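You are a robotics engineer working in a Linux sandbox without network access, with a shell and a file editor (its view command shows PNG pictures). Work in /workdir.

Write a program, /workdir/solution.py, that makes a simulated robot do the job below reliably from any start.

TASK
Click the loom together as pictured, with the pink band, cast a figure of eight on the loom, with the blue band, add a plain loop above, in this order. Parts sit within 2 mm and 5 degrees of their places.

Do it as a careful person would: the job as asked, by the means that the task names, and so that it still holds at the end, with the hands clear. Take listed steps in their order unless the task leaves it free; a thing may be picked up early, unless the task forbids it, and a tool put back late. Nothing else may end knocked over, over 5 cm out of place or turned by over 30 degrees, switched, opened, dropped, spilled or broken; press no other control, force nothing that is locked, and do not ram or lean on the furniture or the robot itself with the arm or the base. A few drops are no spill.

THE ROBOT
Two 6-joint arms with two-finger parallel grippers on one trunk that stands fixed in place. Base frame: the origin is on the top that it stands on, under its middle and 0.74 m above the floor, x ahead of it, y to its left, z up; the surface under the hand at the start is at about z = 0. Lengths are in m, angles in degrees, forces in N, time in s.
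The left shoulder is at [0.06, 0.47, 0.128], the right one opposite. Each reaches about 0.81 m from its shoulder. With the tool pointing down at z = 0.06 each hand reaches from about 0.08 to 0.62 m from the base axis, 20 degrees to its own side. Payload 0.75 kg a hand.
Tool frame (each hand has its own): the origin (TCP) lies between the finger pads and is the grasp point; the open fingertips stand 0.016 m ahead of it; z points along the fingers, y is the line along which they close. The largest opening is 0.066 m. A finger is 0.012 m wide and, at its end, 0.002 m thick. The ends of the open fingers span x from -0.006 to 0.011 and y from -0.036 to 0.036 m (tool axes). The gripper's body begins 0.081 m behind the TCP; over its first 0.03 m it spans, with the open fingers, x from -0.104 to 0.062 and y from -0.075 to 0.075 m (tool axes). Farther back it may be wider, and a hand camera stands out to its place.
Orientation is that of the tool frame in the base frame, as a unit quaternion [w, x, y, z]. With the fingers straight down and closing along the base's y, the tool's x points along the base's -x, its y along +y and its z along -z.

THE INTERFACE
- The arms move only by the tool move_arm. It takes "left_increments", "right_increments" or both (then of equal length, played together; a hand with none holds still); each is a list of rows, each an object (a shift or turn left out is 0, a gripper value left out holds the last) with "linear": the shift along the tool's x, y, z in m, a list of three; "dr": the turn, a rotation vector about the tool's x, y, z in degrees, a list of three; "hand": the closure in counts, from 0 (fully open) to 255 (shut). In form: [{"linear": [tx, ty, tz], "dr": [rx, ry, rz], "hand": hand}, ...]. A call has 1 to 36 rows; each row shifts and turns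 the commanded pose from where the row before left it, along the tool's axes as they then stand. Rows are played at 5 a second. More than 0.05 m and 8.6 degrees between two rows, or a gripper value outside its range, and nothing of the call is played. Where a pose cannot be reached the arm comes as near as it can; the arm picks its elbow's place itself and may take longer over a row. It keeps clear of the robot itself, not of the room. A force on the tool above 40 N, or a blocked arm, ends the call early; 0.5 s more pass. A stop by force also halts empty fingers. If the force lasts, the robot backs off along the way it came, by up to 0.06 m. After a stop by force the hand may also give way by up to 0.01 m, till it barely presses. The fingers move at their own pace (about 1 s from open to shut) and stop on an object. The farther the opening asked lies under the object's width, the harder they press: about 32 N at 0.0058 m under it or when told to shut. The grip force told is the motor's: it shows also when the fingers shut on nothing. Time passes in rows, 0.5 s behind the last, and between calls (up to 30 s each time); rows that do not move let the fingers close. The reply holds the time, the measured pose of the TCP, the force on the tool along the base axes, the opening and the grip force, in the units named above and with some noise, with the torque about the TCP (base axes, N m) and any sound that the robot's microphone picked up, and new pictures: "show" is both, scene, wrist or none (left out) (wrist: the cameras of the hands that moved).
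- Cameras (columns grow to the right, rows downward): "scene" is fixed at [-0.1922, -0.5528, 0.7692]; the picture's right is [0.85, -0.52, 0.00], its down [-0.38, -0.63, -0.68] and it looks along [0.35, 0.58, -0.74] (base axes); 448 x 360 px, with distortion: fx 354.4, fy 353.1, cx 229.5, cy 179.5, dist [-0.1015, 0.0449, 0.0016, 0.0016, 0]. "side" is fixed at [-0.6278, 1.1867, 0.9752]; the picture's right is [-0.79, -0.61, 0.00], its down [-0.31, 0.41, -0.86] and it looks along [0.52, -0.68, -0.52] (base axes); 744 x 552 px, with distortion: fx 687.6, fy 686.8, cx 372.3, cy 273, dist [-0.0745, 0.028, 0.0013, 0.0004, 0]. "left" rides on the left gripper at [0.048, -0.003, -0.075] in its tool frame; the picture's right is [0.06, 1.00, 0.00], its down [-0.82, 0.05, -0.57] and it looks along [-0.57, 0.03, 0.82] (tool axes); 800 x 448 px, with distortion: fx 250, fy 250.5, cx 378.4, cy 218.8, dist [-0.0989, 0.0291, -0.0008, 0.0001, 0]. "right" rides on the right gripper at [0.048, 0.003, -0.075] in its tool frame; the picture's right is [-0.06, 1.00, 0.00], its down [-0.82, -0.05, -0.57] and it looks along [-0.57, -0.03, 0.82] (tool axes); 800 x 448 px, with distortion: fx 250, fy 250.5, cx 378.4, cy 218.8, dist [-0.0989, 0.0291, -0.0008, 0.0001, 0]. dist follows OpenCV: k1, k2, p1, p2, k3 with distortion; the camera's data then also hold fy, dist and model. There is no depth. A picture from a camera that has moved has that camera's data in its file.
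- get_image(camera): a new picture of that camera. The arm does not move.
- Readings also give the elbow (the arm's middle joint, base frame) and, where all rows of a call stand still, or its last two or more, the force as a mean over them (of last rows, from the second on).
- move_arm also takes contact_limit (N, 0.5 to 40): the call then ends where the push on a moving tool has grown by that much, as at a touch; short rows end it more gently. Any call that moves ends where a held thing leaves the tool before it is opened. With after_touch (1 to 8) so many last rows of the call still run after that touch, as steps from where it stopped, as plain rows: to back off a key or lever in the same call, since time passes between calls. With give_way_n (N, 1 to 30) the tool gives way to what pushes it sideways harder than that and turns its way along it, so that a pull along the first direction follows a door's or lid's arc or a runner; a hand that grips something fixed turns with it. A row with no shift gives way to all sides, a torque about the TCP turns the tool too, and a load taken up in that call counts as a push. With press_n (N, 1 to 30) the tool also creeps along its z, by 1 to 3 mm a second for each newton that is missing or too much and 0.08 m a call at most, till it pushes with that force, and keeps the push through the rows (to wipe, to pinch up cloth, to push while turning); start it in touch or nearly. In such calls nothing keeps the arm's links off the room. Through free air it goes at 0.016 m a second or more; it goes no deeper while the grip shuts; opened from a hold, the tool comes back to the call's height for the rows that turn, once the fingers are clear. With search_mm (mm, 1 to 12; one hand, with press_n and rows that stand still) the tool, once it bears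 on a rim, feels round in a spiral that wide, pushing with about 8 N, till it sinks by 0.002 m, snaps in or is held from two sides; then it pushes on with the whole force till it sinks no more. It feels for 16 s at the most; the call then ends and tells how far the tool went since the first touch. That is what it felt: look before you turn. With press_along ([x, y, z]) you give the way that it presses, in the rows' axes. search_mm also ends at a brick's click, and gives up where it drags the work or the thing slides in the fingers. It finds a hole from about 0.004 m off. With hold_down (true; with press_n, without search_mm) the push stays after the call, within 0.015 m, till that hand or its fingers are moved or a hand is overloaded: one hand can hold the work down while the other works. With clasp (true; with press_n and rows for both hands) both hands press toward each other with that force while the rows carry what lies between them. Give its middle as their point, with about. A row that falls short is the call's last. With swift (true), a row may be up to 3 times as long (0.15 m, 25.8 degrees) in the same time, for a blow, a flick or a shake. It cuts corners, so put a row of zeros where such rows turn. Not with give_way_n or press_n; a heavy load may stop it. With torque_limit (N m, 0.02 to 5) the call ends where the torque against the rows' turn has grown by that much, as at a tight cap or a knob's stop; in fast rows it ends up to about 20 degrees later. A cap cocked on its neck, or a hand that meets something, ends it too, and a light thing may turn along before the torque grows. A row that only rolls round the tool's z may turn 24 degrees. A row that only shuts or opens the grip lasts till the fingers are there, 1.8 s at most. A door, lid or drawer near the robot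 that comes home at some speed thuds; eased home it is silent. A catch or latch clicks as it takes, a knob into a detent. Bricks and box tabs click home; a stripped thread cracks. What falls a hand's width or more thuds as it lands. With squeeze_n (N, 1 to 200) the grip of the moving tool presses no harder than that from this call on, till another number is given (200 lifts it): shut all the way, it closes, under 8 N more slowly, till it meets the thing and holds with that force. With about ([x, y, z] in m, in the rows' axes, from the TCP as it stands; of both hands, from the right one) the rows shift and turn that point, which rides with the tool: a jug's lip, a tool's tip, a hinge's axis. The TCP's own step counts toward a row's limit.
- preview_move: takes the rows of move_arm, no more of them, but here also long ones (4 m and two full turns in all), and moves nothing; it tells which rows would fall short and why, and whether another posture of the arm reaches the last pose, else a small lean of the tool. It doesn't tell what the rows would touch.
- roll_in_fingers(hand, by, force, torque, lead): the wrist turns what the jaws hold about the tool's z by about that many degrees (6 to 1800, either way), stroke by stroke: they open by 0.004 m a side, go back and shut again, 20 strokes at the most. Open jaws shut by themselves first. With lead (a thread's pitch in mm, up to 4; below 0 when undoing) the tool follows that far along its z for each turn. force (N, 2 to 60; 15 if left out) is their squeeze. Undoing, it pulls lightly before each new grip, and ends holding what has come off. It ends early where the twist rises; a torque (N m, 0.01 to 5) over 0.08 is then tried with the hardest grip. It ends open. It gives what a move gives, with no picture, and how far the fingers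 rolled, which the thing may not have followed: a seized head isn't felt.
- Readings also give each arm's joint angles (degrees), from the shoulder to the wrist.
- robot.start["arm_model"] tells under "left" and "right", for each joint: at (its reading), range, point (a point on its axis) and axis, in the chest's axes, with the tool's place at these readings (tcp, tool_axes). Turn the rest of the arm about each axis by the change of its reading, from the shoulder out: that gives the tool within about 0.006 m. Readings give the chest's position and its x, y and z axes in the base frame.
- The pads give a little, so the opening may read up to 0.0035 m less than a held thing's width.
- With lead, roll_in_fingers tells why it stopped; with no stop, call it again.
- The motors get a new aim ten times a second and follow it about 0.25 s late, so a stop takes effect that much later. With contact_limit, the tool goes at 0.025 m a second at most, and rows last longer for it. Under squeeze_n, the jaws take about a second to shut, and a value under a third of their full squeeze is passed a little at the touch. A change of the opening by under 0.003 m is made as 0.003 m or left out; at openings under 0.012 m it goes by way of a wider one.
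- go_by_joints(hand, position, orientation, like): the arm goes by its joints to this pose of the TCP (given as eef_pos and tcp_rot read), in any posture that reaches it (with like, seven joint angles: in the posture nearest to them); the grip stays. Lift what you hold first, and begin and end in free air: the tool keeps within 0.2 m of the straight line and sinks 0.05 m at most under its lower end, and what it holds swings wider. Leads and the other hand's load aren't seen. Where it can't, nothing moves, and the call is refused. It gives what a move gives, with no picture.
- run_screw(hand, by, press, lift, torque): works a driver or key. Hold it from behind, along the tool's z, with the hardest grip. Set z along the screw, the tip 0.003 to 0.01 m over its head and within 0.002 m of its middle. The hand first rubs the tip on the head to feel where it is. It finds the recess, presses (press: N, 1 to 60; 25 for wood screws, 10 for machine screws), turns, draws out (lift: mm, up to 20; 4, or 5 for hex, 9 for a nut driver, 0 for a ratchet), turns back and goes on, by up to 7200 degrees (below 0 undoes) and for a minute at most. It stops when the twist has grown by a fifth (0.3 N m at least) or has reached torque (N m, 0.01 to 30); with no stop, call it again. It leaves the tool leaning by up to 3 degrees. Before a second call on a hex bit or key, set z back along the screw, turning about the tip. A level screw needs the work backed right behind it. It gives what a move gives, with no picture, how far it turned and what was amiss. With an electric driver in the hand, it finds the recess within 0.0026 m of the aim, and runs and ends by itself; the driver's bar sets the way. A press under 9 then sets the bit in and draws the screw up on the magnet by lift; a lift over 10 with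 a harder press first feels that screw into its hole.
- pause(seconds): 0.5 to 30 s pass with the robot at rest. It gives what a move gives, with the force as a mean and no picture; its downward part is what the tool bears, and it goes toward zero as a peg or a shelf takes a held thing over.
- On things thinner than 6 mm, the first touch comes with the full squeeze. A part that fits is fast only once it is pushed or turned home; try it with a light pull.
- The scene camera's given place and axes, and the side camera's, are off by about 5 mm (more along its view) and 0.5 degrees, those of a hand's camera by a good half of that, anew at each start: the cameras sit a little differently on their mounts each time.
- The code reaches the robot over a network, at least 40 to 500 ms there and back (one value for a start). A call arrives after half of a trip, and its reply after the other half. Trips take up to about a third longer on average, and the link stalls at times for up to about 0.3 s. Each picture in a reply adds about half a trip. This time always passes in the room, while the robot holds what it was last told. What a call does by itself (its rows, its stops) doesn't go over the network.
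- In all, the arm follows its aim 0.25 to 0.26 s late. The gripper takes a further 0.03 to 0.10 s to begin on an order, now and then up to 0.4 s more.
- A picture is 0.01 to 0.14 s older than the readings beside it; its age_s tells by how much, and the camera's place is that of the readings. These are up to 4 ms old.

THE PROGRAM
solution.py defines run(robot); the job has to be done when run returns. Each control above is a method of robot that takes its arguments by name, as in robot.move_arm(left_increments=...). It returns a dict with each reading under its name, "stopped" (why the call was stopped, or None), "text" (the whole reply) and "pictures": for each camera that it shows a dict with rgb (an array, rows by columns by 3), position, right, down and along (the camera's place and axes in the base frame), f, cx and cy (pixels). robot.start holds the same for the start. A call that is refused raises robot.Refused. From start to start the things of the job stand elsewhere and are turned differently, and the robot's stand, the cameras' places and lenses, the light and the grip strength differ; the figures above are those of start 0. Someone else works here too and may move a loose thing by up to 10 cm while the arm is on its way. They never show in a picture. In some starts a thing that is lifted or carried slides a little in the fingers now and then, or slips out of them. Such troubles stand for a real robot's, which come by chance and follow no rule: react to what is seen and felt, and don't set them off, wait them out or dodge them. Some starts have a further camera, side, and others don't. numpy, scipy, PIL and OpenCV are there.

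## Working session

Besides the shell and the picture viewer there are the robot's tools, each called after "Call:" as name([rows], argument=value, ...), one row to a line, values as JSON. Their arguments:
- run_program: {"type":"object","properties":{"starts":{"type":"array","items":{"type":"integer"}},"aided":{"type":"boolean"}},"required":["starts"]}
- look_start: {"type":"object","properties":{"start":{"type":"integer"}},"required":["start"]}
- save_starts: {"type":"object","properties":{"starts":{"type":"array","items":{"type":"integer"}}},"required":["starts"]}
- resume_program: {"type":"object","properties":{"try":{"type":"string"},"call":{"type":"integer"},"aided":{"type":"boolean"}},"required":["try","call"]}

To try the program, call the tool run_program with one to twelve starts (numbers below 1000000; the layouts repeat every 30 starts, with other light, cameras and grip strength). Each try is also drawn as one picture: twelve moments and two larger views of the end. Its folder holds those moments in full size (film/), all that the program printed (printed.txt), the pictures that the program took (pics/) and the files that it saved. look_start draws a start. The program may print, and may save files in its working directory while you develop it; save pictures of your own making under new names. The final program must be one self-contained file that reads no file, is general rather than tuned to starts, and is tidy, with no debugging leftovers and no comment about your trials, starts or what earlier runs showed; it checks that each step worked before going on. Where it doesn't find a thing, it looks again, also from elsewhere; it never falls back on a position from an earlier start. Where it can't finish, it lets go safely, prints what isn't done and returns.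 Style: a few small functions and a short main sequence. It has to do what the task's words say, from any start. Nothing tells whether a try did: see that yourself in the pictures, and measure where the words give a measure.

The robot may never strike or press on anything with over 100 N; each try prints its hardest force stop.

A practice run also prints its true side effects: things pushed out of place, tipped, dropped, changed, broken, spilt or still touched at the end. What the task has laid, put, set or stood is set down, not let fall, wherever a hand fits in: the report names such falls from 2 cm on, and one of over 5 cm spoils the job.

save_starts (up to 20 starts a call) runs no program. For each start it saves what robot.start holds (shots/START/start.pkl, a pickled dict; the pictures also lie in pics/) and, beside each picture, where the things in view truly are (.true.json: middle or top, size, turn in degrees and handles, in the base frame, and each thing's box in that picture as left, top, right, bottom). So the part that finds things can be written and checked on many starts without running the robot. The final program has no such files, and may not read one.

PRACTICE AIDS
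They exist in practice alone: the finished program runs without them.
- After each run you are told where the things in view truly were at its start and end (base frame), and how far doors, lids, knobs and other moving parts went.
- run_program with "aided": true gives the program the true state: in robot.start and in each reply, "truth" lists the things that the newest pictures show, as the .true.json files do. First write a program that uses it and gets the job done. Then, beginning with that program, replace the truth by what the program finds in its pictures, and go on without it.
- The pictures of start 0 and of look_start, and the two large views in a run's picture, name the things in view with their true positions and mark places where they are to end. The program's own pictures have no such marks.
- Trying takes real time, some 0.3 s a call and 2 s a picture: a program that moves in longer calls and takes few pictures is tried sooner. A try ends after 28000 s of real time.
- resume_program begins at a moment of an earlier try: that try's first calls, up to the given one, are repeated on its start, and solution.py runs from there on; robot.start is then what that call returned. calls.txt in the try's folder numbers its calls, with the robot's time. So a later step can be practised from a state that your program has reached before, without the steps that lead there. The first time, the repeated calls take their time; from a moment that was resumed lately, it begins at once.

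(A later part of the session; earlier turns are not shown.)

```bash
cd /workdir; cat src/60_bands* src/70_main*; cat dev/hooks.py; cat tools/build.py tools/common.py
```

```text
# ---------------------------------------------------------------- the bands

# How a band shows in a picture's tints, whether it is crossed, and how far down the pegs it goes (mm).
Band = namedtuple('Band', 'name shade crossed depth')
PINK = Band('pink band', lambda blue, magenta: np.minimum(-blue / 0.3, magenta / 0.5), True, 11)
BLUE = Band('blue band', lambda blue, magenta: np.minimum((blue - 0.55) / 0.4, (0.25 - magenta) / 0.2), False, 6)
RING, RING_MIDDLE, PINCH = 8.3 * MM, 15 * MM, 3.7 * MM
SEAT, ROW = 13.6 * MM, 16.7 * MM


def band_colour(view, band, points):
    """How clearly a picture shows the band's colour at these rows of points (0 to 1)."""
    return sample(np.float32(np.clip(band.shade(*view.tints()), 0, 1)), view.project(points))


def pinch(scene, arm, ring):
    """A tool pose that takes the top of a standing ring, whose axis is its frame's x, by its faces."""
    for bend, lean, yaw in product((60, 45, 30), (0, 12, 24, 36, -12, -24), (90, -90)):
        pose = ring @ turn('x', lean) @ shift(z=RING - PINCH) @ turn('z', yaw) @ DOWN @ shift(*-TIP)
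        if all(scene.allows(arm, shift(z=z) @ pose, margin=4) for z in (0, 0.05)) and arm.solve(pose)[2] > bend:
            return pose
    raise Trouble('the band stand is out of reach')


def take_band(scene, arm, band):
    """Find a band in the stand by its colour, pinch its top and lift it out."""
    ring, outline = scene.board @ shift(STAND, 0, RING_MIDDLE), carry(turn('y', 90), circle(0, 9.3, 0, 40))
    for height, along in ((0.05, 45), (0.025, 5)):
        scene.travel(arm, shift(z=height) @ pinch(scene, arm, ring), opening=0.03)
        places = np.mgrid[-6:6.1:0.5, -along:along:0.5, :1].reshape(3, -1).T * MM
        scores = band_colour(arm.look(), band, carry(ring, places[:, None] + outline)).mean(1)
        if scores.max() < 0.15:
            raise Trouble('the %s is not in the stand' % band.name)
        ring = ring @ shift(*places[scores > 0.85 * scores.max()].mean(0))
        say('  ring', VIEWS[-1].name, round(scores.max(), 2), step_between(scene.board @ shift(STAND, 0, RING_MIDDLE), ring)[:2])  #DBG
    arm.grip(0.014)
    descend(arm, pinch(scene, arm, ring))
    arm.grip(0)
    arm.load = TIP[None] + [0, 0, 2 * RING]
    rise(arm, 0.04)


class Casting:
    """The last two pegs of a row: one hand casts on them, leaning outward, while the other watches along the row.

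    Places are in mm from the top of the inner peg: x toward the outer peg, y aside and z up.
    """

    def __init__(self, scene, arm, row, spin, twist):
        self.scene, self.arm, self.watcher = scene, arm, scene.arms[arm.sign > 0]
        self.pegs = scene.board @ flat(row, 0.09 * arm.sign, 90 * arm.sign, SEAT + PEG_TOP * MM)
        self.spin, self.twist, self.aside = spin, twist, 0.0

    def tool(self, x, z, twisted):
        place = shift(x * MM, self.aside * MM, z * MM)
        return self.pegs @ place @ turn('y', 45) @ turn('z', 90 + self.spin + twisted * self.twist) @ DOWN @ shift(*-TIP)

    def is_possible(self):
        poses = [self.tool(*stop) for stop in ((3, 30, 0), (27, -11, 0), (18, 4, 0.33), (18, 4, 0.67), (27, -11, 1), (3, 30, 1))]
        return (all(self.scene.allows(self.arm, pose, margin=4) for pose in poses)
                and abs(np.diff([self.arm.solve(pose)[5] for pose in poses])).max() < 90 and self.viewpoint() is not None)

    def viewpoint(self):
        """A pose of the watching hand with its camera over the row, clear of the casting hand."""
        sights = carry(self.pegs, np.array([[x, y, 0] for x in (-10, 28) for y in (-10, 10)]) * MM)
        hull = np.r_[HAND_HULL, finger_points(FULL_OPEN)]
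        for back, tilt, yaw in product((0.03, 0.045, 0.06), (20, 35, 50, 5), (180, 160, 200, 135, 225, 90, 270)):
            place = shift(-back, 0, 0.11) @ turn('y', -tilt) @ turn('z', yaw) @ DOWN @ shift(*-self.watcher.mount[:3, 3])
            if (carry(place, hull)[:, 0].max() < -0.015 and self.scene.allows(self.watcher, self.pegs @ place, 0.02, 4)
                    and self.watcher.sees(self.pegs @ place, sights).all()):
                return self.pegs @ place
        return None

    def steer(self, stops, within=1.0):
        for stop in stops:
            self.arm.move(self.tool(*stop), stride=0.005)
            self.arm.settle(self.tool(*stop), within, max(within, 1.0), 4)
            say('    steer', stop, round(self.aside, 1), (inv(self.pegs) @ self.arm.pose - inv(self.pegs) @ self.tool(*stop))[:3, 3] / MM, self.arm.force)  #DBG

    def strands(self, view, band, x, z):
        """The middle and the width of the band where it passes a place along the row; no width if it does not."""
        points = np.moveaxis(np.mgrid[x - 0.5:x + 0.6:0.5, -15:15:0.2, z:z + 0.5][..., 0], 0, -1)
        colour = band_colour(view, band, carry(self.pegs, points * MM)).mean(0)
        asides = points[0, colour > max(0.2, 0.4 * colour.max()), 1]
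        if x in (-2, 3.5, 20): say('    strands', view.name, band.name, x, z, round(colour.max(), 2), asides[[0, -1]] if len(asides) else None)  #DBG
        return ((asides[0] + asides[-1]) / 2, asides[-1] - asides[0]) if len(asides) else (0.0, 0.0)

    def is_on(self, view, band):
        """Whether the band's strands part round both pegs, and cross between them if they should."""
        middles, widths = np.transpose([self.strands(view, band, x, -0.8 * band.depth) for x in range(2, 19, 2)])
        say('    on', view.name, band.name, middles.round(1), widths.round(1))  #DBG
        parted = min(widths[:3].max(), widths[-3:].max()) > 4.8 and widths[2:-2].all() and np.median(abs(middles)) < 1.2
        return parted and (widths[2:-2].min() < 3.5 if band.crossed else np.median(widths) > 6)

    def hook(self, band, before, after):
        """Hang the band on the inner peg, twist it from one roll of the hand to another, and stretch it past the outer peg."""
        self.steer([(3, 14, before)])
        middle, width = self.strands(sight_board(self.scene, self.watcher), band, -2, 9)
        if not width:
            raise Trouble('the %s was lost' % band.name)
        self.aside = -middle * (width > 10)
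        self.steer([(1, 3, before), (10, 3, before)])
        self.aside = 0.0
        self.steer([(18, 4, roll) for roll in np.linspace(before, after, 4 if band.crossed else 1)], 1.5)
        self.steer([(27, 4, after)])

    def sink(self, x, depth, roll):
        """Lower the fingertips behind the outer peg; tells whether they got past its rim."""
        for z in np.linspace(-1, -depth, 4):
            self.steer([(x, z, roll)], 0.8)
            if self.arm.force[2] > 2 * TOUCH:
                return False
        return True

    def lower(self, band, roll):
        """Centre the stretched band and lower it over the outer peg; tells whether it went round both."""
        past = 27.0
        for _ in range(6):
            view = self.watcher.look()
            middle, width = self.strands(view, band, 20, 2)
            if not width or not self.strands(view, band, 3.5, -3)[1]:
                return False
            if abs(middle) > 0.7:
                self.aside -= middle * past / 20
            elif not self.sink(past, band.depth, roll):
                past += 1.5
            elif self.is_on(self.watcher.look(), band):
                return True
            self.steer([(past, 4, roll)], 0.7)
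        return False

    def lay(self, band):
        """Cast the band that the hand holds, and let go of it; each new attempt starts from the hand's other roll."""
        self.scene.travel(self.arm, self.tool(3, 30, 0))
        sight_board(self.scene, self.arm)
        self.scene.travel(self.watcher, self.viewpoint(), opening=FULL_OPEN)
        checkpoint(self.scene, 'band in hand')  #DBG
        for before in (0, 1) * 3:
            after, self.aside = before ^ band.crossed, 0.0
            self.steer([(3, 30, before)], 3.0)
            self.hook(band, before, after)
            if self.lower(band, after):
                self.arm.grip(0.004)
                self.arm.load = NOTHING
                return self.steer([(32, 1 - band.depth, after), (38, 6 - band.depth, after), (38, 20, after)], 3.0)
            self.steer([(27, 16, after), (15, 30, after)], 3.0)
        raise Trouble('the %s did not go round the pegs' % band.name)


def choose_casting(scene):
    turns = (0, 180), (15, 165), (-15, 180), (15, 150), (-30, 180), (30, 150)
    for (spin, twist), row, sense in product(turns, (ROW, -ROW), (1, -1)):
        casting = Casting(scene, scene.arms[1], row, spin * sense, twist * sense)
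        if casting.is_possible():
            return casting
    raise Trouble('no two pegs are within reach')


def cast(scene, band):
    """Take a band from the stand and lay it round the two pegs."""
    scene.map_parts()
    scene.casting = casting = scene.casting or choose_casting(scene)
    say(band.name, casting.arm.side, casting.spin, casting.twist, (inv(scene.board) @ casting.pegs)[:2, 3] / MM); EXTRA['A'] = casting.pegs  #DBG
    scene.make_way(casting.arm)
    take_band(scene, casting.arm, band)
    casting.lay(band)
    view = casting.watcher.look()
    if not all(casting.is_on(view, laid) for laid in {PINK, band}):
        raise Trouble('the %s does not lie as it should' % band.name)


# ---------------------------------------------------------------- the job

JOB = ([('cross piece %d' % (n + 1), fill_seat, Cross, flat(0, y, 0, SEAT))
        for n, y in enumerate((0.09, 0.03, -0.03, -0.09))]
       + [('peg bar %d' % (n + 1), fill_seat, Bar, flat(x, y, -90, SEAT))
          for n, (x, y) in enumerate(((ROW, 0.06), (ROW, -0.06), (-ROW, 0.06), (-ROW, -0.06)))]
       + [('the pink figure of eight', cast, PINK), ('the blue loop', cast, BLUE)])


def run(robot):
    scene, left = Scene(robot), list(JOB)
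    try:
        survey = scene.prepare()
        for kind in (Cross, Bar):
            if STATE: left = left[scene.done:]; break  #DBG
            search(scene, kind, scene.board[:3, 3], survey)
        say('found', [(p.name[0], p.middle * 1e3) for p in scene.loose])  #DBG
        while left:
            scene.done = len(JOB) - len(left); checkpoint(scene, 'before ' + left[0][0])  #DBG
            _, step, *details = left[0]
            step(scene, *details)
            left.pop(0)
    except (Trouble, robot.Refused) as trouble:
        print('Stopped, as %s. Not done: %s.' % (trouble, ', '.join(name for name, *_ in left)))
    for arm in scene.arms[::-1]:
        with suppress(Trouble, robot.Refused):
            if len(arm.load):
                empty_hand(scene, arm)
            scene.park(arm)

# ================= dev hooks
import pickle, time, copy, traceback, base64
np.set_printoptions(precision=2, suppress=True, linewidth=200)
VAR = [0.25, 0.5, 0.5]; TRACE = []; VIEWS = []; CALLS = []; EXTRA = {}; TRUTH = []
def say(*a):
    with open('dbg.txt', 'a') as f: print(*a, file=f)
def trouble_seen(scene, arm, trouble):
    print('TROUBLE', SPY.n + BASE_CALL, trouble, 'w=%.4f' % arm.width); say('TROUBLE', SPY.n + BASE_CALL, trouble, arm.width, arm.pose[:3, 3] / MM, arm.reply['text'][-300:] if arm.reply['stopped'] else '')
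    checkpoint(scene, 'trouble')
class Spy:
    def __init__(s, r): s.r = r; s.start = r.start; s.Refused = r.Refused; s.n = 0; s.pics = {}; s.t = 0
    def __getattr__(s, k):
        f = getattr(s.r, k)
        def g(**kw):
            o = f(**kw); s.n += 1; s.t = o.get('t', s.t)
            if 'truth' in o: s.truth = o['truth']; TRUTH.append((s.n, o['truth']))
            for c in o.get('pictures', {}): s.pics[c] = s.pics.get(c, 0) + 1
            CALLS.append((k, kw, {a: b for a, b in o.items() if a not in ('pictures',)}))
            if o.get('stopped') or 'sound' in o.get('text', '') or 'heard' in o.get('text', ''):
                say('   [call %d t=%s]' % (s.n + BASE_CALL, s.t), o.get('stopped'), [l for l in o['text'].split('\n') if 'sound' in l or 'heard' in l])
            return o
        return g
def note_view(v):
    v.name = '%s%d' % (v.arm.side[0], SPY.pics[v.arm.side]); v.call = SPY.n
    VIEWS.append(v)
    if len(VIEWS) > 40: [VIEWS[-40].__dict__.pop(k, 0) for k in ('grain', 'free')]
def note_calibration(scene, sights, views):
    EXTRA['sights'] = [(v.name, own, seen, w) for v, own, seen, w in sights]
def arm_state(a): return {k: v for k, v in a.__dict__.items() if k not in ('robot', 'reply', 'open_view')}
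def scene_state(sc): return dict(arms=[arm_state(a) for a in sc.arms], rest={k: v for k, v in sc.__dict__.items() if k not in ('robot', 'arms', 'casting')})
def pack(st):
    r = st['rest']; r.pop('heights'); r['fixed'] = np.float16(r['fixed'])
    for k in ('loose', 'seated'): r[k] = [(type(p).__name__, p.__dict__) for p in r[k]]
    return st
def unpack(r):
    r['fixed'] = r['heights'] = np.float64(r['fixed'])
    for k in ('loose', 'seated'):
        L = []
        for n, d in r[k]:
            p = globals()[n].__new__(globals()[n]); p.__dict__.update(d); L.append(p)
        r[k] = L
    return r
def checkpoint(sc, name):
    say('  ck', name, SPY.n + BASE_CALL)
    pickle.dump(pack(scene_state(sc)), open('ck_%d.pkl' % (SPY.n + BASE_CALL), 'wb'))
def restore(robot):
    import zlib
    st = pickle.loads(zlib.decompress(base64.b64decode(STATE)))
    sc = Scene.__new__(Scene); sc.robot = robot; sc.__dict__.update(unpack(st['rest'])); sc.arms = []
    for d in st['arms']:
        a = Arm.__new__(Arm); a.__dict__.update(d); [a.__dict__.setdefault(*kv) for kv in (('driven', np.ones(6, bool)), ('sense', np.zeros(6)), ('slack', SLACK), ('snapped', False), ('load', NOTHING))]; a.robot = robot; a.reply = robot.start; sc.arms.append(a); a.open_view = View(a, robot.get_image(camera=a.side)['pictures'][a.side]); a.open_view.width = FULL_OPEN
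    sc.casting = None; sc.map_parts(); sc.__dict__.setdefault('done', len(sc.seated))
    return sc
_run = globals().get("run")
def run(robot):
    global SPY
    SPY = Spy(robot); t0 = time.process_time()
    if STATE:
        g = globals(); cls = Scene
        def make(r):
            g['Scene'] = cls; sc = restore(r); cls.prepare = lambda s: []; return sc
        if not globals().get('OWN_RESTORE'): g['Scene'] = make
    try: _run(SPY)
    except BaseException: traceback.print_exc(file=__import__('sys').stdout); print('CRASH')
    vs = [dict({k: x for k, x in v.__dict__.items() if k not in ('rgb', 'arm', 'free', 'last', 'grain') and not k.startswith('_')}, arm=arm_state(v.arm)) for v in VIEWS]
    pickle.dump(dict(trace=TRACE, views=vs, calls=CALLS, extra=EXTRA, truth=TRUTH), open('log.pkl', 'wb'))
    print('cpu %.0f calls %d t %.0f' % (time.process_time() - t0, SPY.n, SPY.t))
import sys,glob,re,base64,zlib
# build.py final | build.py dev [mainfile] [checkpoint.pkl]
mode=sys.argv[1]
parts=sorted(glob.glob('/workdir/src/*.py'))
main=sys.argv[2] if len(sys.argv)>2 and sys.argv[2]!='-' else None
s=''.join(open(p).read() for p in parts)
if mode=='final':
    s=''.join(l for l in s.splitlines(True) if '#DBG' not in l)
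    s=re.sub(r'\n{4,}','\n\n\n',s).rstrip()+'\n'
else:
    if main: s+='\n'+open(main).read()
    s+=open('/workdir/dev/hooks.py').read()
    if len(sys.argv)>3:
        s+="\nSTATE=%r\nBASE_CALL=%d\n"%(base64.b64encode(zlib.compress(open(sys.argv[3],'rb').read())).decode(),int(re.findall(r'ck_(\d+)',sys.argv[3])[0]))
    else: s+="\nSTATE=None\nBASE_CALL=0\n"
compile(s,'solution.py','exec')
open('/workdir/solution.py' if mode!='lib' else '/workdir/tools/lib.py','w').write(s)
import sys, pickle, glob, json, os
sys.path.insert(0, '/workdir/tools')
import numpy as np, cv2
import lib
from lib import *
np.set_printoptions(precision=2, suppress=True, linewidth=200)
def rundir(r):
    return '/workdir/runs/' + r if os.path.isdir('/workdir/runs/' + r) else sorted(glob.glob('/workdir/runs/%s*' % r))[-1]
def loadrun(r):
    d = rundir(r)
    log = pickle.load(open(d + '/log.pkl', 'rb'))
    pics = {s[0]: [f for f in sorted(glob.glob(d + '/pics/*_%s.png' % s), key=lambda f: int(os.path.basename(f).split('_')[0])) if not os.path.basename(f).startswith('000_')] for s in ('left', 'right')}
    for k in pics:
        n = sum(st['name'][0] == k for st in log['views'])
        if log['views'] and len(pics[k]) > n and log.get('resumed', True): pics[k] = pics[k][len(pics[k]) - max([int(st['name'][1:]) for st in log['views'] if st['name'][0] == k] or [0]):]
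    views = {}
    for st in log['views']:
        v = View.__new__(View); v.__dict__.update(st)
        a = Arm.__new__(Arm); a.__dict__.update(st['arm']); v.arm = a
        v.file = pics[v.name[0]][int(v.name[1:]) - 1]
        v.rgb = cv2.imread(v.file)[..., ::-1].astype(np.float32)
        views[v.name] = v
    return log, views
def loadck(r, n=None):
    d = rundir(r)
    fs = sorted(glob.glob(d + '/ck_*.pkl'), key=lambda f: int(f.split('_')[-1][:-4]))
    st = pickle.load(open(fs[-1] if n is None else (d + '/ck_%d.pkl' % n if n > 20 else fs[n]), 'rb'))
    sc = Scene.__new__(Scene); sc.loose = []; sc.seated = []; sc.__dict__.update(unpack(st['rest']) if 'fixed' in st['rest'] else st['rest']); sc.arms = []
    for x in st['arms']:
        a = Arm.__new__(Arm); a.__dict__.update(x); sc.arms.append(a)
    return sc
def ortho(v, frame, x0, x1, y0, y1, z, res, pose=None):
    X, Y = np.meshgrid(np.arange(x1, x0, -res), np.arange(y1, y0, -res), indexing='ij')
    uv = np.float32(v.project(carry(frame, np.stack([X, Y, X * 0 + z], -1)), pose))
    return cv2.remap(v.rgb, uv[..., 0], uv[..., 1], cv2.INTER_CUBIC)
def save(name, im):
    cv2.imwrite('/workdir/v/' + name + '.png', np.clip(im, 0, 255).astype(np.uint8)[..., ::-1] if im.ndim == 3 else np.clip(im, 0, 255).astype(np.uint8))
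def tile(ims, n, labels=None):
    ims = [np.ascontiguousarray(np.clip(i if i.ndim == 3 else np.dstack([i] * 3), 0, 255).astype(np.uint8)) for i in ims]
    if labels is not None:
        for i, l in zip(ims, labels): cv2.putText(i, str(l), (3, 13), 0, 0.45, (255, 0, 0), 1)
    H = max(i.shape[0] for i in ims) + 2; W = max(i.shape[1] for i in ims) + 2
    ims = [cv2.copyMakeBorder(i, 0, H - i.shape[0], 0, W - i.shape[1], 0) for i in ims]
    while len(ims) % n: ims.append(ims[0] * 0)
    return np.vstack([np.hstack(ims[i:i + n]) for i in range(0, len(ims), n)])
def crop(v, centre, half, scale, pts=None, pose=None, rot=True):
    """crop round a 3D point (or pixel), enlarged, with 3D points drawn"""
    c = v.project(np.array(centre, float), pose) if len(centre) == 3 else np.array(centre, float)
    hx, hy = (half, half) if np.isscalar(half) else half
    M = np.array([[scale, 0, (hx - c[0]) * scale], [0, scale, (hy - c[1]) * scale]], float)
    im = np.clip(cv2.warpAffine(v.rgb, M, (int(2 * hx * scale), int(2 * hy * scale)), flags=cv2.INTER_CUBIC), 0, 255).astype(np.uint8)
    if pts is not None:
        for p in v.project(np.array(pts, float), pose):
            q = M @ np.r_[p, 1]; cv2.circle(im, (int(round(q[0] * 16)), int(round(q[1] * 16))), 16, (0, 255, 0), -1, cv2.LINE_AA, 4)
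    return np.ascontiguousarray(im[::-1, ::-1]) if rot else im
def recal(r):
    """re-run the calibration of a run offline; gives scene and views sharing its arms"""
    log, V = loadrun(r); sc = loadck(r, 0)
    for a in sc.arms:
        a.offsets = np.zeros(6); a.stand = np.eye(4)
    A = {a.side: a for a in sc.arms}
    for v in V.values(): v.arm = A[v.arm.side]
    n = max(i for i, v in enumerate(V.values()) if v.name in [s[0] for s in log['extra']['sights']])
    views = list(V.values())[:n + 1]
    for v in V.values(): v.pose = v.arm.pose_at(v.joints) @ v.arm.mount
    sc.calibrate(views)
    for v in V.values(): v.pose = v.arm.pose_at(v.joints) @ v.arm.mount
    return log, V, sc, views
RUNS = ['013_start0'] + ['014_start%d' % i for i in (1, 3, 9, 12, 14, 17, 21, 25)]
def cached(r):
    f = '/workdir/v/cal_%s.pkl' % r
    if not os.path.exists(f):
        log, V, sc, views = recal(r)
        for v in V.values(): v.rgb = np.uint8(v.rgb)
        pickle.dump((log, V, sc, views), open(f, 'wb'))
    log, V, sc, views = pickle.load(open(f, 'rb'))
    for v in V.values(): v.rgb = np.float32(v.rgb)
    sc.loose = []; sc.seated = []
    return log, V, sc, views
```

```bash
cd /workdir; ls runs | tail -20; ls tools; cat tools/calls.py tools/show.py; ls runs/041_start8 | head -40; du -sh runs v; df -h /workdir | tail -1; free -m
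```

```text
037_start2
037_start3
037_start4
037_start5
037_start7
038_start4
039_start5
040_start5
041_start0
041_start10
041_start11
041_start13
041_start17
041_start21
041_start3
041_start4
041_start5
041_start6
041_start8
041_start9
band.py
barset.py
base0.py
build.py
calls.py
common.py
grid.py
kin.py
lib.py
mont.py
show.py
survey.py
t1.py
t10.py
t11.py
t12.py
t13.py
t14.py
t15.py
t16.py
t17.py
t18.py
t19.py
t2.py
t20.py
t21.py
t22.py
t23.py
t24.py
t25.py
t26.py
t27.py
t28.py
t29.py
t3.py
t30.py
t31.py
t32.py
t33.py
t34.py
t35.py
t36.py
t37.py
t38.py
t39.py
t4.py
t40.py
t41.py
t42.py
t43.py
t44.py
t45.py
t46.py
t47.py
t48.py
t49.py
t5.py
t50.py
t51.py
t52.py
t53.py
t54.py
t55.py
t56.py
t57.py
t58.py
t59.py
t6.py
t60.py
t61.py
t62.py
t7.py
t8.py
t9.py
truth.py
vis0.py
"""calls.py run first last: one line a call"""
from common import *
log=pickle.load(open(rundir(sys.argv[1])+'/log.pkl','rb'))
for i,(k,kw,o) in enumerate(log['calls']):
    if int(sys.argv[2])<=i+1<=int(sys.argv[3]):
        side='left' if 'left_increments' in kw else 'right'
        if k!='move_arm': print(i+1,k,o['text'][:100].replace('\n',' ')); continue
        extra=[l for l in o['text'].split('\n') if 'short' in l or 'heard' in l or 'stopped' in l or 'reach' in l]
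        print(i+1,side[0],len(kw[side+'_increments']),(np.array(o[side+'_eef_pos'])*1e3).round(1),np.delete(o[side+'_joint angles'],2),o[side+'_wrist_force'],o[side+'_width'],[e[:160] for e in extra] or '')
"""show.py run name1,name2.. [half] [scale] [ncol]: crops round the fingertips"""
from common import *
log,V=loadrun(sys.argv[1])
names=list(V) if sys.argv[2]=='all' else sys.argv[2].split(',')
half=eval(sys.argv[3]) if len(sys.argv)>3 else 80
scale=float(sys.argv[4]) if len(sys.argv)>4 else 2.5
n=int(sys.argv[5]) if len(sys.argv)>5 else 4
ims=[]
for k in names:
    v=V[k]; c=v.project(np.array([0.003,0,0.019]),v.arm.mount)
    ims.append(crop(v,c,half,scale) if half else v.rgb[::-1,::-1])
save('a',tile(ims,n,names))
calls.txt
ck_1012.pkl
ck_1043.pkl
ck_1063.pkl
ck_371.pkl
ck_405.pkl
ck_450.pkl
ck_485.pkl
ck_544.pkl
ck_616.pkl
ck_669.pkl
ck_722.pkl
ck_760.pkl
ck_818.pkl
ck_867.pkl
ck_910.pkl
ck_978.pkl
dbg.txt
film
film.png
log.pkl
pics
printed.txt
solution.py
2.1G	runs
817M	v
/dev/vda        252G  4.4G   77G   6% /
               total        used        free      shared  buff/cache   available
Mem:            3984         357        3347          13         507        3627
Swap:              0           0           0
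```

View /workdir/start0/pics/000_side.png

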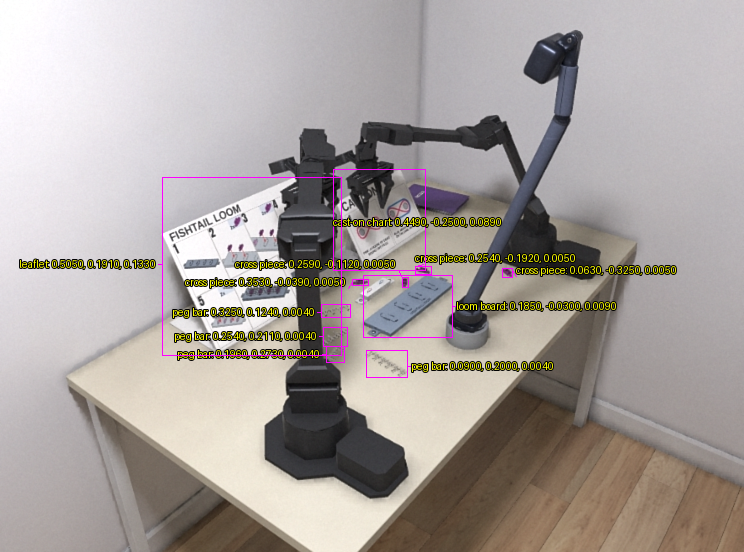

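View /workdir/start0/pics/000_scene.png

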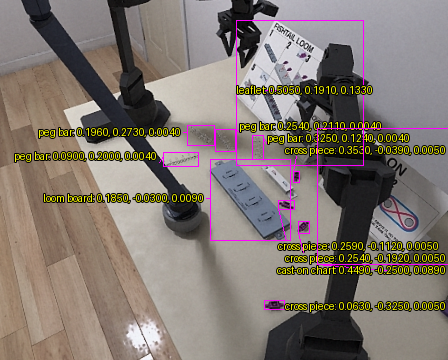

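```bash
cd /workdir; tail -45 runs/041_start8/dbg.txt | cut -c1-200; cat runs/041_start8/printed.txt | cut -c1-300
```

```text
  located r78 0.405 [ 0.46 -0.01 -0.71  0.    1.07  0.  ]
  down 4 [-0.8   0.45 -0.38] [0.22 0.03 0.53] [ 0.7 -4.1  3. ]
  gripped 0.0241 [ 0.91  0.77 -1.39  0.08 -0.07  0.84] [ 0.02 -0.21 -0.28]
  in hand r79 0.402 [ 0.43 -1.67 -2.51  1.92 -0.75  0.59] 0.0241
  put [-1.57 -1.17  1.02  0.53  0.38  0.39] [-0.6 -0.6  0.5]
  ck put down 1012
peg bar 1 right [ 112.31 -157.17] -> [ 164.28 -190.93] -90.0 tilt 0.0 J3 125.0 1014
  located r80 0.226 [ 1.68 -0.06 -0.    0.    0.01 -0.69]
  down 4 [0.09 0.22 0.52] [ 0.05 -0.43 -0.18] [ 0.7 -0.9  0.6]
  gripped 0.0078 [ 0.39 -0.06  0.17  0.16 -0.28 -0.26] [0.31 1.41 0.03]
  tweak 89 [ 0.15  0.14 -0.04]
  in hand r81 0.246 [ 0.04  0.1  -1.75 -0.39 -0.26  0.35] 0.0078
  landed 6 [ 0.87 -0.09  1.27 -0.88 -1.52  0.28] [-1.4  0.   6.2]
  push 7 [ 0.13 -0.25  0.7 ] [1.27 2.26 4.12] False
   [call 1038 t=2277.4] None ['heard: snap']
  push 10 [ 0.3   0.1  -1.12] [1.2  1.89 5.35] True
  tweak 156 [-0.24 -0.25 -0.11]
  seated True r82 0.268 [ 0.24 -0.03 -1.78 -0.31 -0.13  0.13]
  ck before the pink figure of eight 1043
pink band right 0 -180 [ 16.7 -90. ]
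  ring r83 0.56 [-0.41 24.39]
  ring r84 0.68 [-0.66 25.14]
  down 3 [0.18 0.18 0.38] [-0.02  0.27  0.05] [-1. -2.  1.]
  tweak 291 [-0.08 -1.73  0.05]
  ck band in hand 1063
    steer (3, 30, 0) 0.0 [-0.69 -0.7  -1.66] [-2.2 -2.9  1. ]
    steer (3, 14, 0) 0.0 [ 0.53 -0.27 -0.9 ] [ 0.  -0.9 -2.4]
  tweak 186 [ 0.17  0.02 -0.58]
    strands l54 pink band -2 9 1.0 [-6.4 10. ]
    steer (1, 3, 0) -1.8 [ 0.55 -0.41 -0.04] [ 0.2 -0.4  2. ]
    steer (10, 3, 0) -1.8 [ 0.78 -0.12  0.44] [ 0.9 -1.2 -1.2]
    steer (18, 4, np.float64(0.0)) 0.0 [-0.37 -0.94  0.12] [ 1.9  1.6 -1.9]
    steer (18, 4, np.float64(0.3333333333333333)) 0.0 [ 0.28 -0.06  0.12] [0.1 0.2 0.2]
    steer (18, 4, np.float64(0.6666666666666666)) 0.0 [-0.11 -0.25  0.22] [ 1.1  0.7 -1.1]
    steer (18, 4, np.float64(1.0)) 0.0 [ 1.6   0.61 -1.37] [ 1.7  0.4 -0.4]
    steer (27, 4, 1) 0.0 [-7.32  0.61 -1.17] [ 1.3 -0.4 -1.2]
    strands l55 pink band 20 2 0.47 [-2.4 -1.4]
    strands l55 pink band 3.5 -3 0.0 None
    steer (27, 16, 1) 0.0 [ -7.33   0.62 -12.87] [ 1.2  0.3 -0.4]
    steer (15, 30, 1) 0.0 [  4.66   0.72 -26.78] [ 0.9 -0.5 -0.8]
    steer (3, 30, 1) 0.0 [ 16.55   0.51 -26.7 ] [ 0.9  0.3 -0.5]
    steer (3, 14, 1) 0.0 [ 16.47   0.51 -10.61] [ 0.  -0.3 -0.3]
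  tweak 191 [ 0.05 -0.04 -0.03]
    strands l56 pink band -2 9 0.0 None
  put [-0.39 -0.37 -0.77 -0.08  0.22 -0.  ] [-3.8 -5.   9.4]
TROUBLE 910 a peg bar was missed w=0.0340
Stopped, as the pink band was lost. Not done: the pink figure of eight, the blue loop.
cpu 105 calls 1128 t 2449
```

```bash
cd /workdir; python tools/build.py lib; python tools/calls.py 041_start8 1062 1110 | cut -c1-330
```

```text
1062 preview_move every row is in reach
1063 l 27 [ 206.9 -174.5   53.9] [ 74.3  46.4  58.1  14.1  42.  155. ] [2.4, 2.2, 4.7] 0.0656 
1064 r 2 [ 206.9 -233.8   77.9] [ 34.  -19.4 154.4  70.8  37.1 -17.5] [-2.2, -2.9, 1.0] 0.0019 
1065 r 6 [ 206.4 -236.1   62.5] [ 33.2 -15.8 155.8  76.6  36.5 -26.1] [0.1, -0.8, 2.5] 0.0019 
1066 r 2 [ 207.3 -235.7   62.2] [ 33.6 -15.8 155.6  76.1  35.9 -24.8] [0.0, -0.9, -2.4] 0.0019 
1067 l 1 [ 207.3 -174.3   53.5] [ 74.3  46.4  58.2  14.2  41.8 155.3] [2.4, 3.1, 6.3] 0.0656 
1068 r 6 [ 205.3 -234.2   51.6] [ 34.8 -13.6 156.6  81.5  34.1 -30.7] [0.2, -0.4, 2.0] 0.0019 
1069 r 5 [ 205.1 -241.6   53.8] [ 31.8 -14.4 157.4  80.2  36.7 -31.8] [1.9, 2.4, -2.1] 0.0019 
1070 r 2 [ 205.6 -243.4   52.2] [ 31.8 -14.4 157.5  79.5  36.2 -30.9] [0.9, -1.2, -1.2] 0.0019 
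1071 r 5 [ 206.6 -250.1   52.8] [ 29.1 -14.9 157.8  77.7  38.2 -31.5] [1.9, 1.6, -1.9] 0.0019 
1072 r 12 [ 207.7 -251.7   52.2] [ 29.  -15.2 158.2  78.4  37.6  27.7] [2.3, 0.5, -2.6] 0.0019 
1073 r 2 [ 206.2 -252.4   51.3] [ 29.1 -15.2 158.3  77.8  37.6  28.2] [0.1, 0.2, 0.2] 0.0019 
1074 r 12 [ 204.2 -251.3   51.8] [ 29.5 -15.4 158.5  78.1  37.6  64. ] [2.6, 1.3, -0.9] 0.0019 ["right hand out of reach, approached as far as the arm can: row 7 (row 7: the arm would meet the robot's body; short by 0.0 m and 3.0 degrees)"]
1075 r 4 [ 204.  -251.4   51.7] [ 29.5 -15.4 158.5  78.1  37.6  64. ] [2.0, 1.1, -1.2] 0.0019 ["right hand out of reach, approached as far as the arm can: row 1 (row 1: the arm would meet the robot's body; short by 0.001 m and 8.0 degrees)"]
1076 r 4 [ 203.8 -251.5   51.6] [ 29.5 -15.4 158.5  78.1  37.6  64.1] [2.7, 1.0, -1.3] 0.0019 ["right hand out of reach, approached as far as the arm can: row 1 (row 1: the arm would meet the robot's body; short by 0.0 m and 8.0 degrees)"]
1077 r 4 [ 203.6 -251.9   51.5] [ 29.5 -15.4 158.6  78.1  37.6  64.1] [2.3, 1.8, -0.8] 0.0019 ["right hand out of reach, approached as far as the arm can: row 1 (row 1: the arm would meet the robot's body; short by 0.0 m and 8.0 degrees)"]
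1078 r 4 [ 203.5 -252.    51.4] [ 29.5 -15.5 158.6  78.1  37.6  64.1] [1.1, 0.7, -1.1] 0.0019 ["right hand out of reach, approached as far as the arm can: row 1 (row 1: the arm would meet the robot's body; short by 0.0 m and 8.0 degrees)"]
1079 r 16 [ 203.4 -252.    51.4] [ 29.5 -15.5 158.6  78.1  37.6  64.1] [1.6, 1.2, -2.6] 0.0019 ["right hand out of reach, approached as far as the arm can: row 1 (row 1: the arm would meet the robot's body; short by 0.0 m and 3.0 degrees)"]
1080 r 12 [ 203.3 -252.1   51.4] [ 29.5 -15.5 158.6  78.1  37.6  64.1] [2.1, -0.3, -0.4] 0.0019 ["right hand out of reach, approached as far as the arm can: row 1 (row 1: the arm would meet the robot's body; short by 0.0 m and 8.0 degrees)"]
1081 r 12 [ 203.2 -252.2   51.4] [ 29.5 -15.5 158.7  78.1  37.6  64.1] [1.4, 0.3, -1.5] 0.0019 ["right hand out of reach, approached as far as the arm can: row 1 (row 1: the arm would meet the robot's body; short by 0.0 m and 8.0 degrees)"]
1082 r 12 [ 203.2 -252.2   51.4] [ 29.5 -15.5 158.7  78.1  37.6  64.1] [1.2, 0.0, -0.3] 0.0019 ["right hand out of reach, approached as far as the arm can: row 1 (row 1: the arm would meet the robot's body; short by 0.0 m and 8.0 degrees)"]
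1083 r 12 [ 203.1 -252.2   51.4] [ 29.5 -15.5 158.7  78.1  37.6  64.1] [1.7, 0.4, -0.4] 0.0019 ["right hand out of reach, approached as far as the arm can: row 1 (row 1: the arm would meet the robot's body; short by 0.0 m and 8.0 degrees)"]
1084 r 16 [ 203.1 -252.2   51.4] [ 29.5 -15.6 158.7  78.1  37.6  64.1] [0.8, 0.5, -0.6] 0.0019 ["right hand out of reach, approached as far as the arm can: row 2 (row 2: the arm would meet the robot's body; short by 0.003 m and 6.0 degrees)"]
1085 r 12 [ 203.1 -252.3   51.5] [ 29.5 -15.6 158.7  78.1  37.6  64.1] [1.6, 0.7, -1.5] 0.0019 ["right hand out of reach, approached as far as the arm can: row 1 (row 1: the arm would meet the robot's body; short by 0.001 m and 8.0 degrees)"]
1086 r 12 [ 203.1 -252.3   51.5] [ 29.5 -15.6 158.7  78.1  37.6  64.1] [1.3, 0.2, -0.7] 0.0019 ["right hand out of reach, approached as far as the arm can: row 1 (row 1: the arm would meet the robot's body; short by 0.0 m and 8.0 degrees)"]
1087 r 12 [ 203.1 -252.3   51.6] [ 29.5 -15.6 158.7  78.1  37.6  64.1] [1.1, 0.1, -1.4] 0.0019 ["right hand out of reach, approached as far as the arm can: row 1 (row 1: the arm would meet the robot's body; short by 0.001 m and 8.0 degrees)"]
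1088 r 12 [ 203.1 -252.3   51.6] [ 29.5 -15.6 158.7  78.1  37.6  64.1] [1.3, -0.4, -1.2] 0.0019 ["right hand out of reach, approached as far as the arm can: row 1 (row 1: the arm would meet the robot's body; short by 0.001 m and 8.0 degrees)"]
1089 l 1 [ 207.5 -174.3   52.9] [ 74.3  46.4  58.3  14.2  41.6 155.4] [2.2, 2.2, 5.3] 0.0656 
1090 r 16 [ 203.1 -252.3   51.7] [ 29.5 -15.6 158.7  78.1  37.6  64.1] [1.0, -0.4, -0.3] 0.0019 ["right hand out of reach, approached as far as the arm can: row 1 (row 1: the arm would meet the robot's body; short by 0.003 m and 2.0 degrees)"]
1091 r 12 [ 203.1 -252.3   51.7] [ 29.5 -15.7 158.7  78.1  37.6  64.1] [1.6, 0.5, -0.8] 0.0019 ["right hand out of reach, approached as far as the arm can: row 1 (row 1: the arm would meet the robot's body; short by 0.002 m and 8.0 degrees)"]
1092 r 12 [ 203.1 -252.3   51.8] [ 29.5 -15.7 158.7  78.1  37.6  64.1] [0.9, 0.5, -0.3] 0.0019 ["right hand out of reach, approached as far as the arm can: row 1 (row 1: the arm would meet the robot's body; short by 0.001 m and 8.0 degrees)"]
1093 r 12 [ 203.1 -252.3   51.8] [ 29.5 -15.7 158.7  78.1  37.6  64.1] [1.4, 0.8, -0.6] 0.0019 ["right hand out of reach, approached as far as the arm can: row 1 (row 1: the arm would meet the robot's body; short by 0.001 m and 8.0 degrees)"]
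1094 r 12 [ 203.1 -252.3   51.9] [ 29.5 -15.7 158.7  78.1  37.6  64.1] [1.2, 0.3, -0.4] 0.0019 ["right hand out of reach, approached as far as the arm can: row 1 (row 1: the arm would meet the robot's body; short by 0.002 m and 8.0 degrees)"]
1095 r 16 [ 203.1 -252.3   51.9] [ 29.5 -15.7 158.7  78.1  37.6  64.1] [0.6, 0.1, 0.3] 0.0019 ["right hand out of reach, approached as far as the arm can: row 2 (row 2: the arm would meet the robot's body; short by 0.002 m and 6.0 degrees)"]
1096 r 12 [ 203.1 -252.3   51.9] [ 29.5 -15.7 158.7  78.1  37.6  64.1] [0.7, 0.9, 0.0] 0.0019 ["right hand out of reach, approached as far as the arm can: row 1 (row 1: the arm would meet the robot's body; short by 0.003 m and 8.0 degrees)"]
1097 r 12 [ 203.1 -252.3   52. ] [ 29.5 -15.7 158.7  78.1  37.6  64.1] [-0.3, -0.6, -0.7] 0.0019 ["right hand out of reach, approached as far as the arm can: row 1 (row 1: the arm would meet the robot's body; short by 0.003 m and 8.0 degrees)"]
1098 r 12 [ 203.2 -252.3   52. ] [ 29.5 -15.7 158.7  78.1  37.6  64.1] [0.7, 0.7, -0.4] 0.0019 ["right hand out of reach, approached as far as the arm can: row 1 (row 1: the arm would meet the robot's body; short by 0.002 m and 8.0 degrees)"]
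1099 r 12 [ 203.2 -252.3   52. ] [ 29.5 -15.7 158.7  78.1  37.6  64.1] [0.9, -0.5, -0.8] 0.0019 ["right hand out of reach, approached as far as the arm can: row 1 (row 1: the arm would meet the robot's body; short by 0.002 m and 8.0 degrees)"]
1100 r 16 [ 203.  -252.1   51.9] [ 29.5 -15.8 158.7  78.1  37.6  64.1] [1.0, -0.3, -1.0] 0.0019 ["right hand out of reach, approached as far as the arm can: row 1 (row 1: the arm would meet the robot's body; short by 0.001 m and 3.0 degrees)"]
1101 r 12 [ 203.  -252.1   51.9] [ 29.5 -15.8 158.7  78.1  37.6  64.1] [0.2, 0.5, 0.0] 0.0019 ["right hand out of reach, approached as far as the arm can: row 1 (row 1: the arm would meet the robot's body; short by 0.003 m and 8.0 degrees)"]
1102 r 12 [ 203.  -252.1   51.9] [ 29.5 -15.8 158.7  78.1  37.6  64.1] [-0.2, -0.1, -0.3] 0.0019 ["right hand out of reach, approached as far as the arm can: row 1 (row 1: the arm would meet the robot's body; short by 0.003 m and 8.0 degrees)"]
1103 r 12 [ 203.  -252.1   52. ] [ 29.5 -15.8 158.7  78.1  37.6  64.1] [0.2, -0.1, 0.1] 0.0019 ["right hand out of reach, approached as far as the arm can: row 1 (row 1: the arm would meet the robot's body; short by 0.003 m and 8.0 degrees)"]
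1104 r 12 [ 203.  -252.1   52. ] [ 29.5 -15.8 158.7  78.1  37.6  64.1] [0.9, 0.3, -0.5] 0.0019 ["right hand out of reach, approached as far as the arm can: row 1 (row 1: the arm would meet the robot's body; short by 0.003 m and 8.0 degrees)"]
1105 r 16 [ 203.  -252.1   52. ] [ 29.5 -15.8 158.7  78.1  37.6  64.1] [0.5, 0.1, -0.5] 0.0019 ["right hand out of reach, approached as far as the arm can: row 1 (row 1: the arm would meet the robot's body; short by 0.001 m and 3.0 degrees)"]
1106 r 12 [ 203.  -252.1   52. ] [ 29.5 -15.8 158.7  78.1  37.6  64.1] [0.4, 0.4, -0.4] 0.0019 ["right hand out of reach, approached as far as the arm can: row 1 (row 1: the arm would meet the robot's body; short by 0.002 m and 8.0 degrees)"]
1107 r 12 [ 203.  -252.1   52.1] [ 29.5 -15.8 158.7  78.1  37.6  64.1] [0.5, 0.2, -1.2] 0.0019 ["right hand out of reach, approached as far as the arm can: row 1 (row 1: the arm would meet the robot's body; short by 0.002 m and 8.0 degrees)"]
1108 r 12 [ 203.  -252.1   52.1] [ 29.5 -15.8 158.7  78.1  37.6  64.1] [0.8, 0.1, -0.4] 0.0019 ["right hand out of reach, approached as far as the arm can: row 1 (row 1: the arm would meet the robot's body; short by 0.003 m and 8.0 degrees)"]
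1109 r 12 [ 203.  -252.    52.1] [ 29.5 -15.8 158.7  78.1  37.6  64.1] [0.0, -0.3, -0.3] 0.0019 ["right hand out of reach, approached as far as the arm can: row 1 (row 1: the arm would meet the robot's body; short by 0.002 m and 8.0 degrees)"]
1110 l 1 [ 207.6 -174.4   52.7] [ 74.3  46.5  58.3  14.3  41.5 155.4] [2.7, 2.7, 5.1] 0.0656 
```

```bash
cd /workdir; grep -n -m3 -B3 "did not get" runs/041_start4/dbg.txt | cut -c1-200; n=$(grep -m1 "TROUBLE.*did not get" runs/041_start4/dbg.txt | awk '{print $2}'); python tools/calls.py 041_start4 $((n-6)) $((n+1)) | cut -c1-420
```

```text
124-  seated True l38 0.22 [-0.85 -0.33 -0.84  0.15  0.2  -0.1 ]
125-  ck before peg bar 2 544
126-peg bar 2 right [110.62 211.45] -> [160.  36.] -90.0 tilt 47.0 J3 75.0 580
127:TROUBLE 582 the right arm did not get where it should 0.0338 [112.29 186.7   31.61] 
--
129- search [array([0.11, 0.19])]
130-  recognise ['l41', 'l42'] [[0.34, 0.28], [0.24, 0.08], [0.24, 0.17], [0.13, 0.15], [0.14, 0.15]] [0.01, 0.09]
131-  hint [ 84. 262.] -4 (array([ 83.46, 259.07,   3.99]), -4, array([ 0.  ,  1.  , -0.03]))
132:AGAIN the right arm did not get where it should
133-peg bar 2 right [ 84.19 270.54] -> [160.  36.] -90.0 tilt 47.0 J3 50.0 638
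134:TROUBLE 642 the right arm did not get where it should 0.0338 [ 83.07 251.52  33.97] 
576 preview_move every row is in reach
577 preview_move every row is in reach
578 preview_move every row is in reach
579 preview_move every row is in reach
580 preview_move every row is in reach
581 preview_move every row is in reach
582 r 25 [119.4 187.5  35.5] [84.5 42.9 73.3  3.6 18.  -3.4] [-0.5, -4.3, 1.5] 0.0338 
583 r 6 [119.9 189.2  52.7] [84.4 41.8 71.5  3.8 21.5 -3.6] [0.2, -0.8, -2.3] 0.0338 
```

```bash
cd /workdir; cat runs/041_start3/printed.txt | cut -c1-200; grep -v "push\|down\|landed\|tweak\|in hand\|gripped\|ck \|heard" runs/041_start3/dbg.txt | cut -c1-190 | tail -50
```

```text
Stopped, as no cross piece was within reach. Not done: cross piece 4, peg bar 1, peg bar 2, peg bar 3, peg bar 4, the pink figure of eight, the blue loop.
cpu 82 calls 789 t 2068
  recognise ['l36', 'l37'] [[0.3, 0.29], [0.22, 0.22], [0.22, 0.22], [0.11, 0.16], [0.11, 0.16]] [-0.0, 0.23]
  hint [354. 180.] 92 (array([356.09, 180.27,   4.02]), 92, array([-0.  ,  1.  , -0.03]))
found [('c', array([  65.31, -197.14,    4.31])), ('c', array([ 368.52, -223.69,    4.33])), ('c', array([ 405.89, -315.85,    4.39])), ('p', array([129.1 , -76.58,   4.12])), ('p', array([1
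cross piece 1 right [  65.31 -197.14] -> [289.41 -41.26] -0.0 tilt 0.0 J3 134.0 363
  located r46 210 [-0.3  -1.92 -0.   -0.    0.    0.04]
  seated True r48 218 [-0.05  0.31 -0.24 -0.24  0.9  -0.03]
cross piece 1 right [ 368.52 -223.68] -> [ 289.39 -101.26] -0.0 tilt 0.0 J3 107.0 399
  located r49 221 [-0.93 -0.95 -0.    0.    0.    0.1 ]
  seated True r51 222 [-0.01  0.09  0.09 -0.56  0.83 -0.74]
cross piece 1 right [ 405.89 -315.85] -> [ 289.37 -161.26] -0.0 tilt 0.0 J3 111.0 434
  located r52 216 [ 0.02 -1.47 -0.01 -0.    0.    0.29]
  seated True r54 215 [-0.26  0.12  0.66 -0.48  0.94 -0.45]
 search [array([ 0.29, -0.13])]
 search [array([ 0.2, -0.2])]
 search [array([ 0.4, -0.2])]
  recognise ['r61', 'r62'] 1 []
  hint [ 444.66 -218.56] 64 None
 search [array([0.2, 0. ])]
 search [array([0.4, 0. ])]
 search [array([ 0.2, -0.4])]
 search [array([ 0.4, -0.4])]
 search [array([ 0. , -0.2])]
 search [array([0., 0.])]
AGAIN the left arm did not get where it should
 search [array([ 0.29, -0.13])]
 search [array([ 0.2, -0.2])]
 search [array([ 0.4, -0.2])]
  recognise ['r76', 'r77'] 1 []
  hint [ 444.38 -217.97] 64 None
 search [array([0.2, 0. ])]
 search [array([0.4, 0. ])]
 search [array([ 0.2, -0.4])]
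 search [array([ 0.4, -0.4])]
 search [array([ 0. , -0.2])]
 search [array([0., 0.])]
 search [array([0.2, 0.2])]
 search [array([0.4, 0.2])]
 search [array([ 0. , -0.4])]
 search [array([0. , 0.2])]
 search [array([ 0.2, -0.6])]
 search [array([ 0.4, -0.6])]
 search [array([0.2, 0.4])]
 search [array([0.4, 0.4])]
 search [array([ 0. , -0.6])]
 search [array([0. , 0.4])]
AGAIN no cross piece was within reach
 search [array([ 0.29, -0.13])]
  recognise ['r95', 'r96'] 0.0047 [0.76 0.69 0.65 0.57]
  hint [ 444.53 -210.28] 76 (array([ 443.96, -214.18,    4.37]), 63, array([-0.,  0.,  1.]))
AGAIN no cross piece was within reach
```

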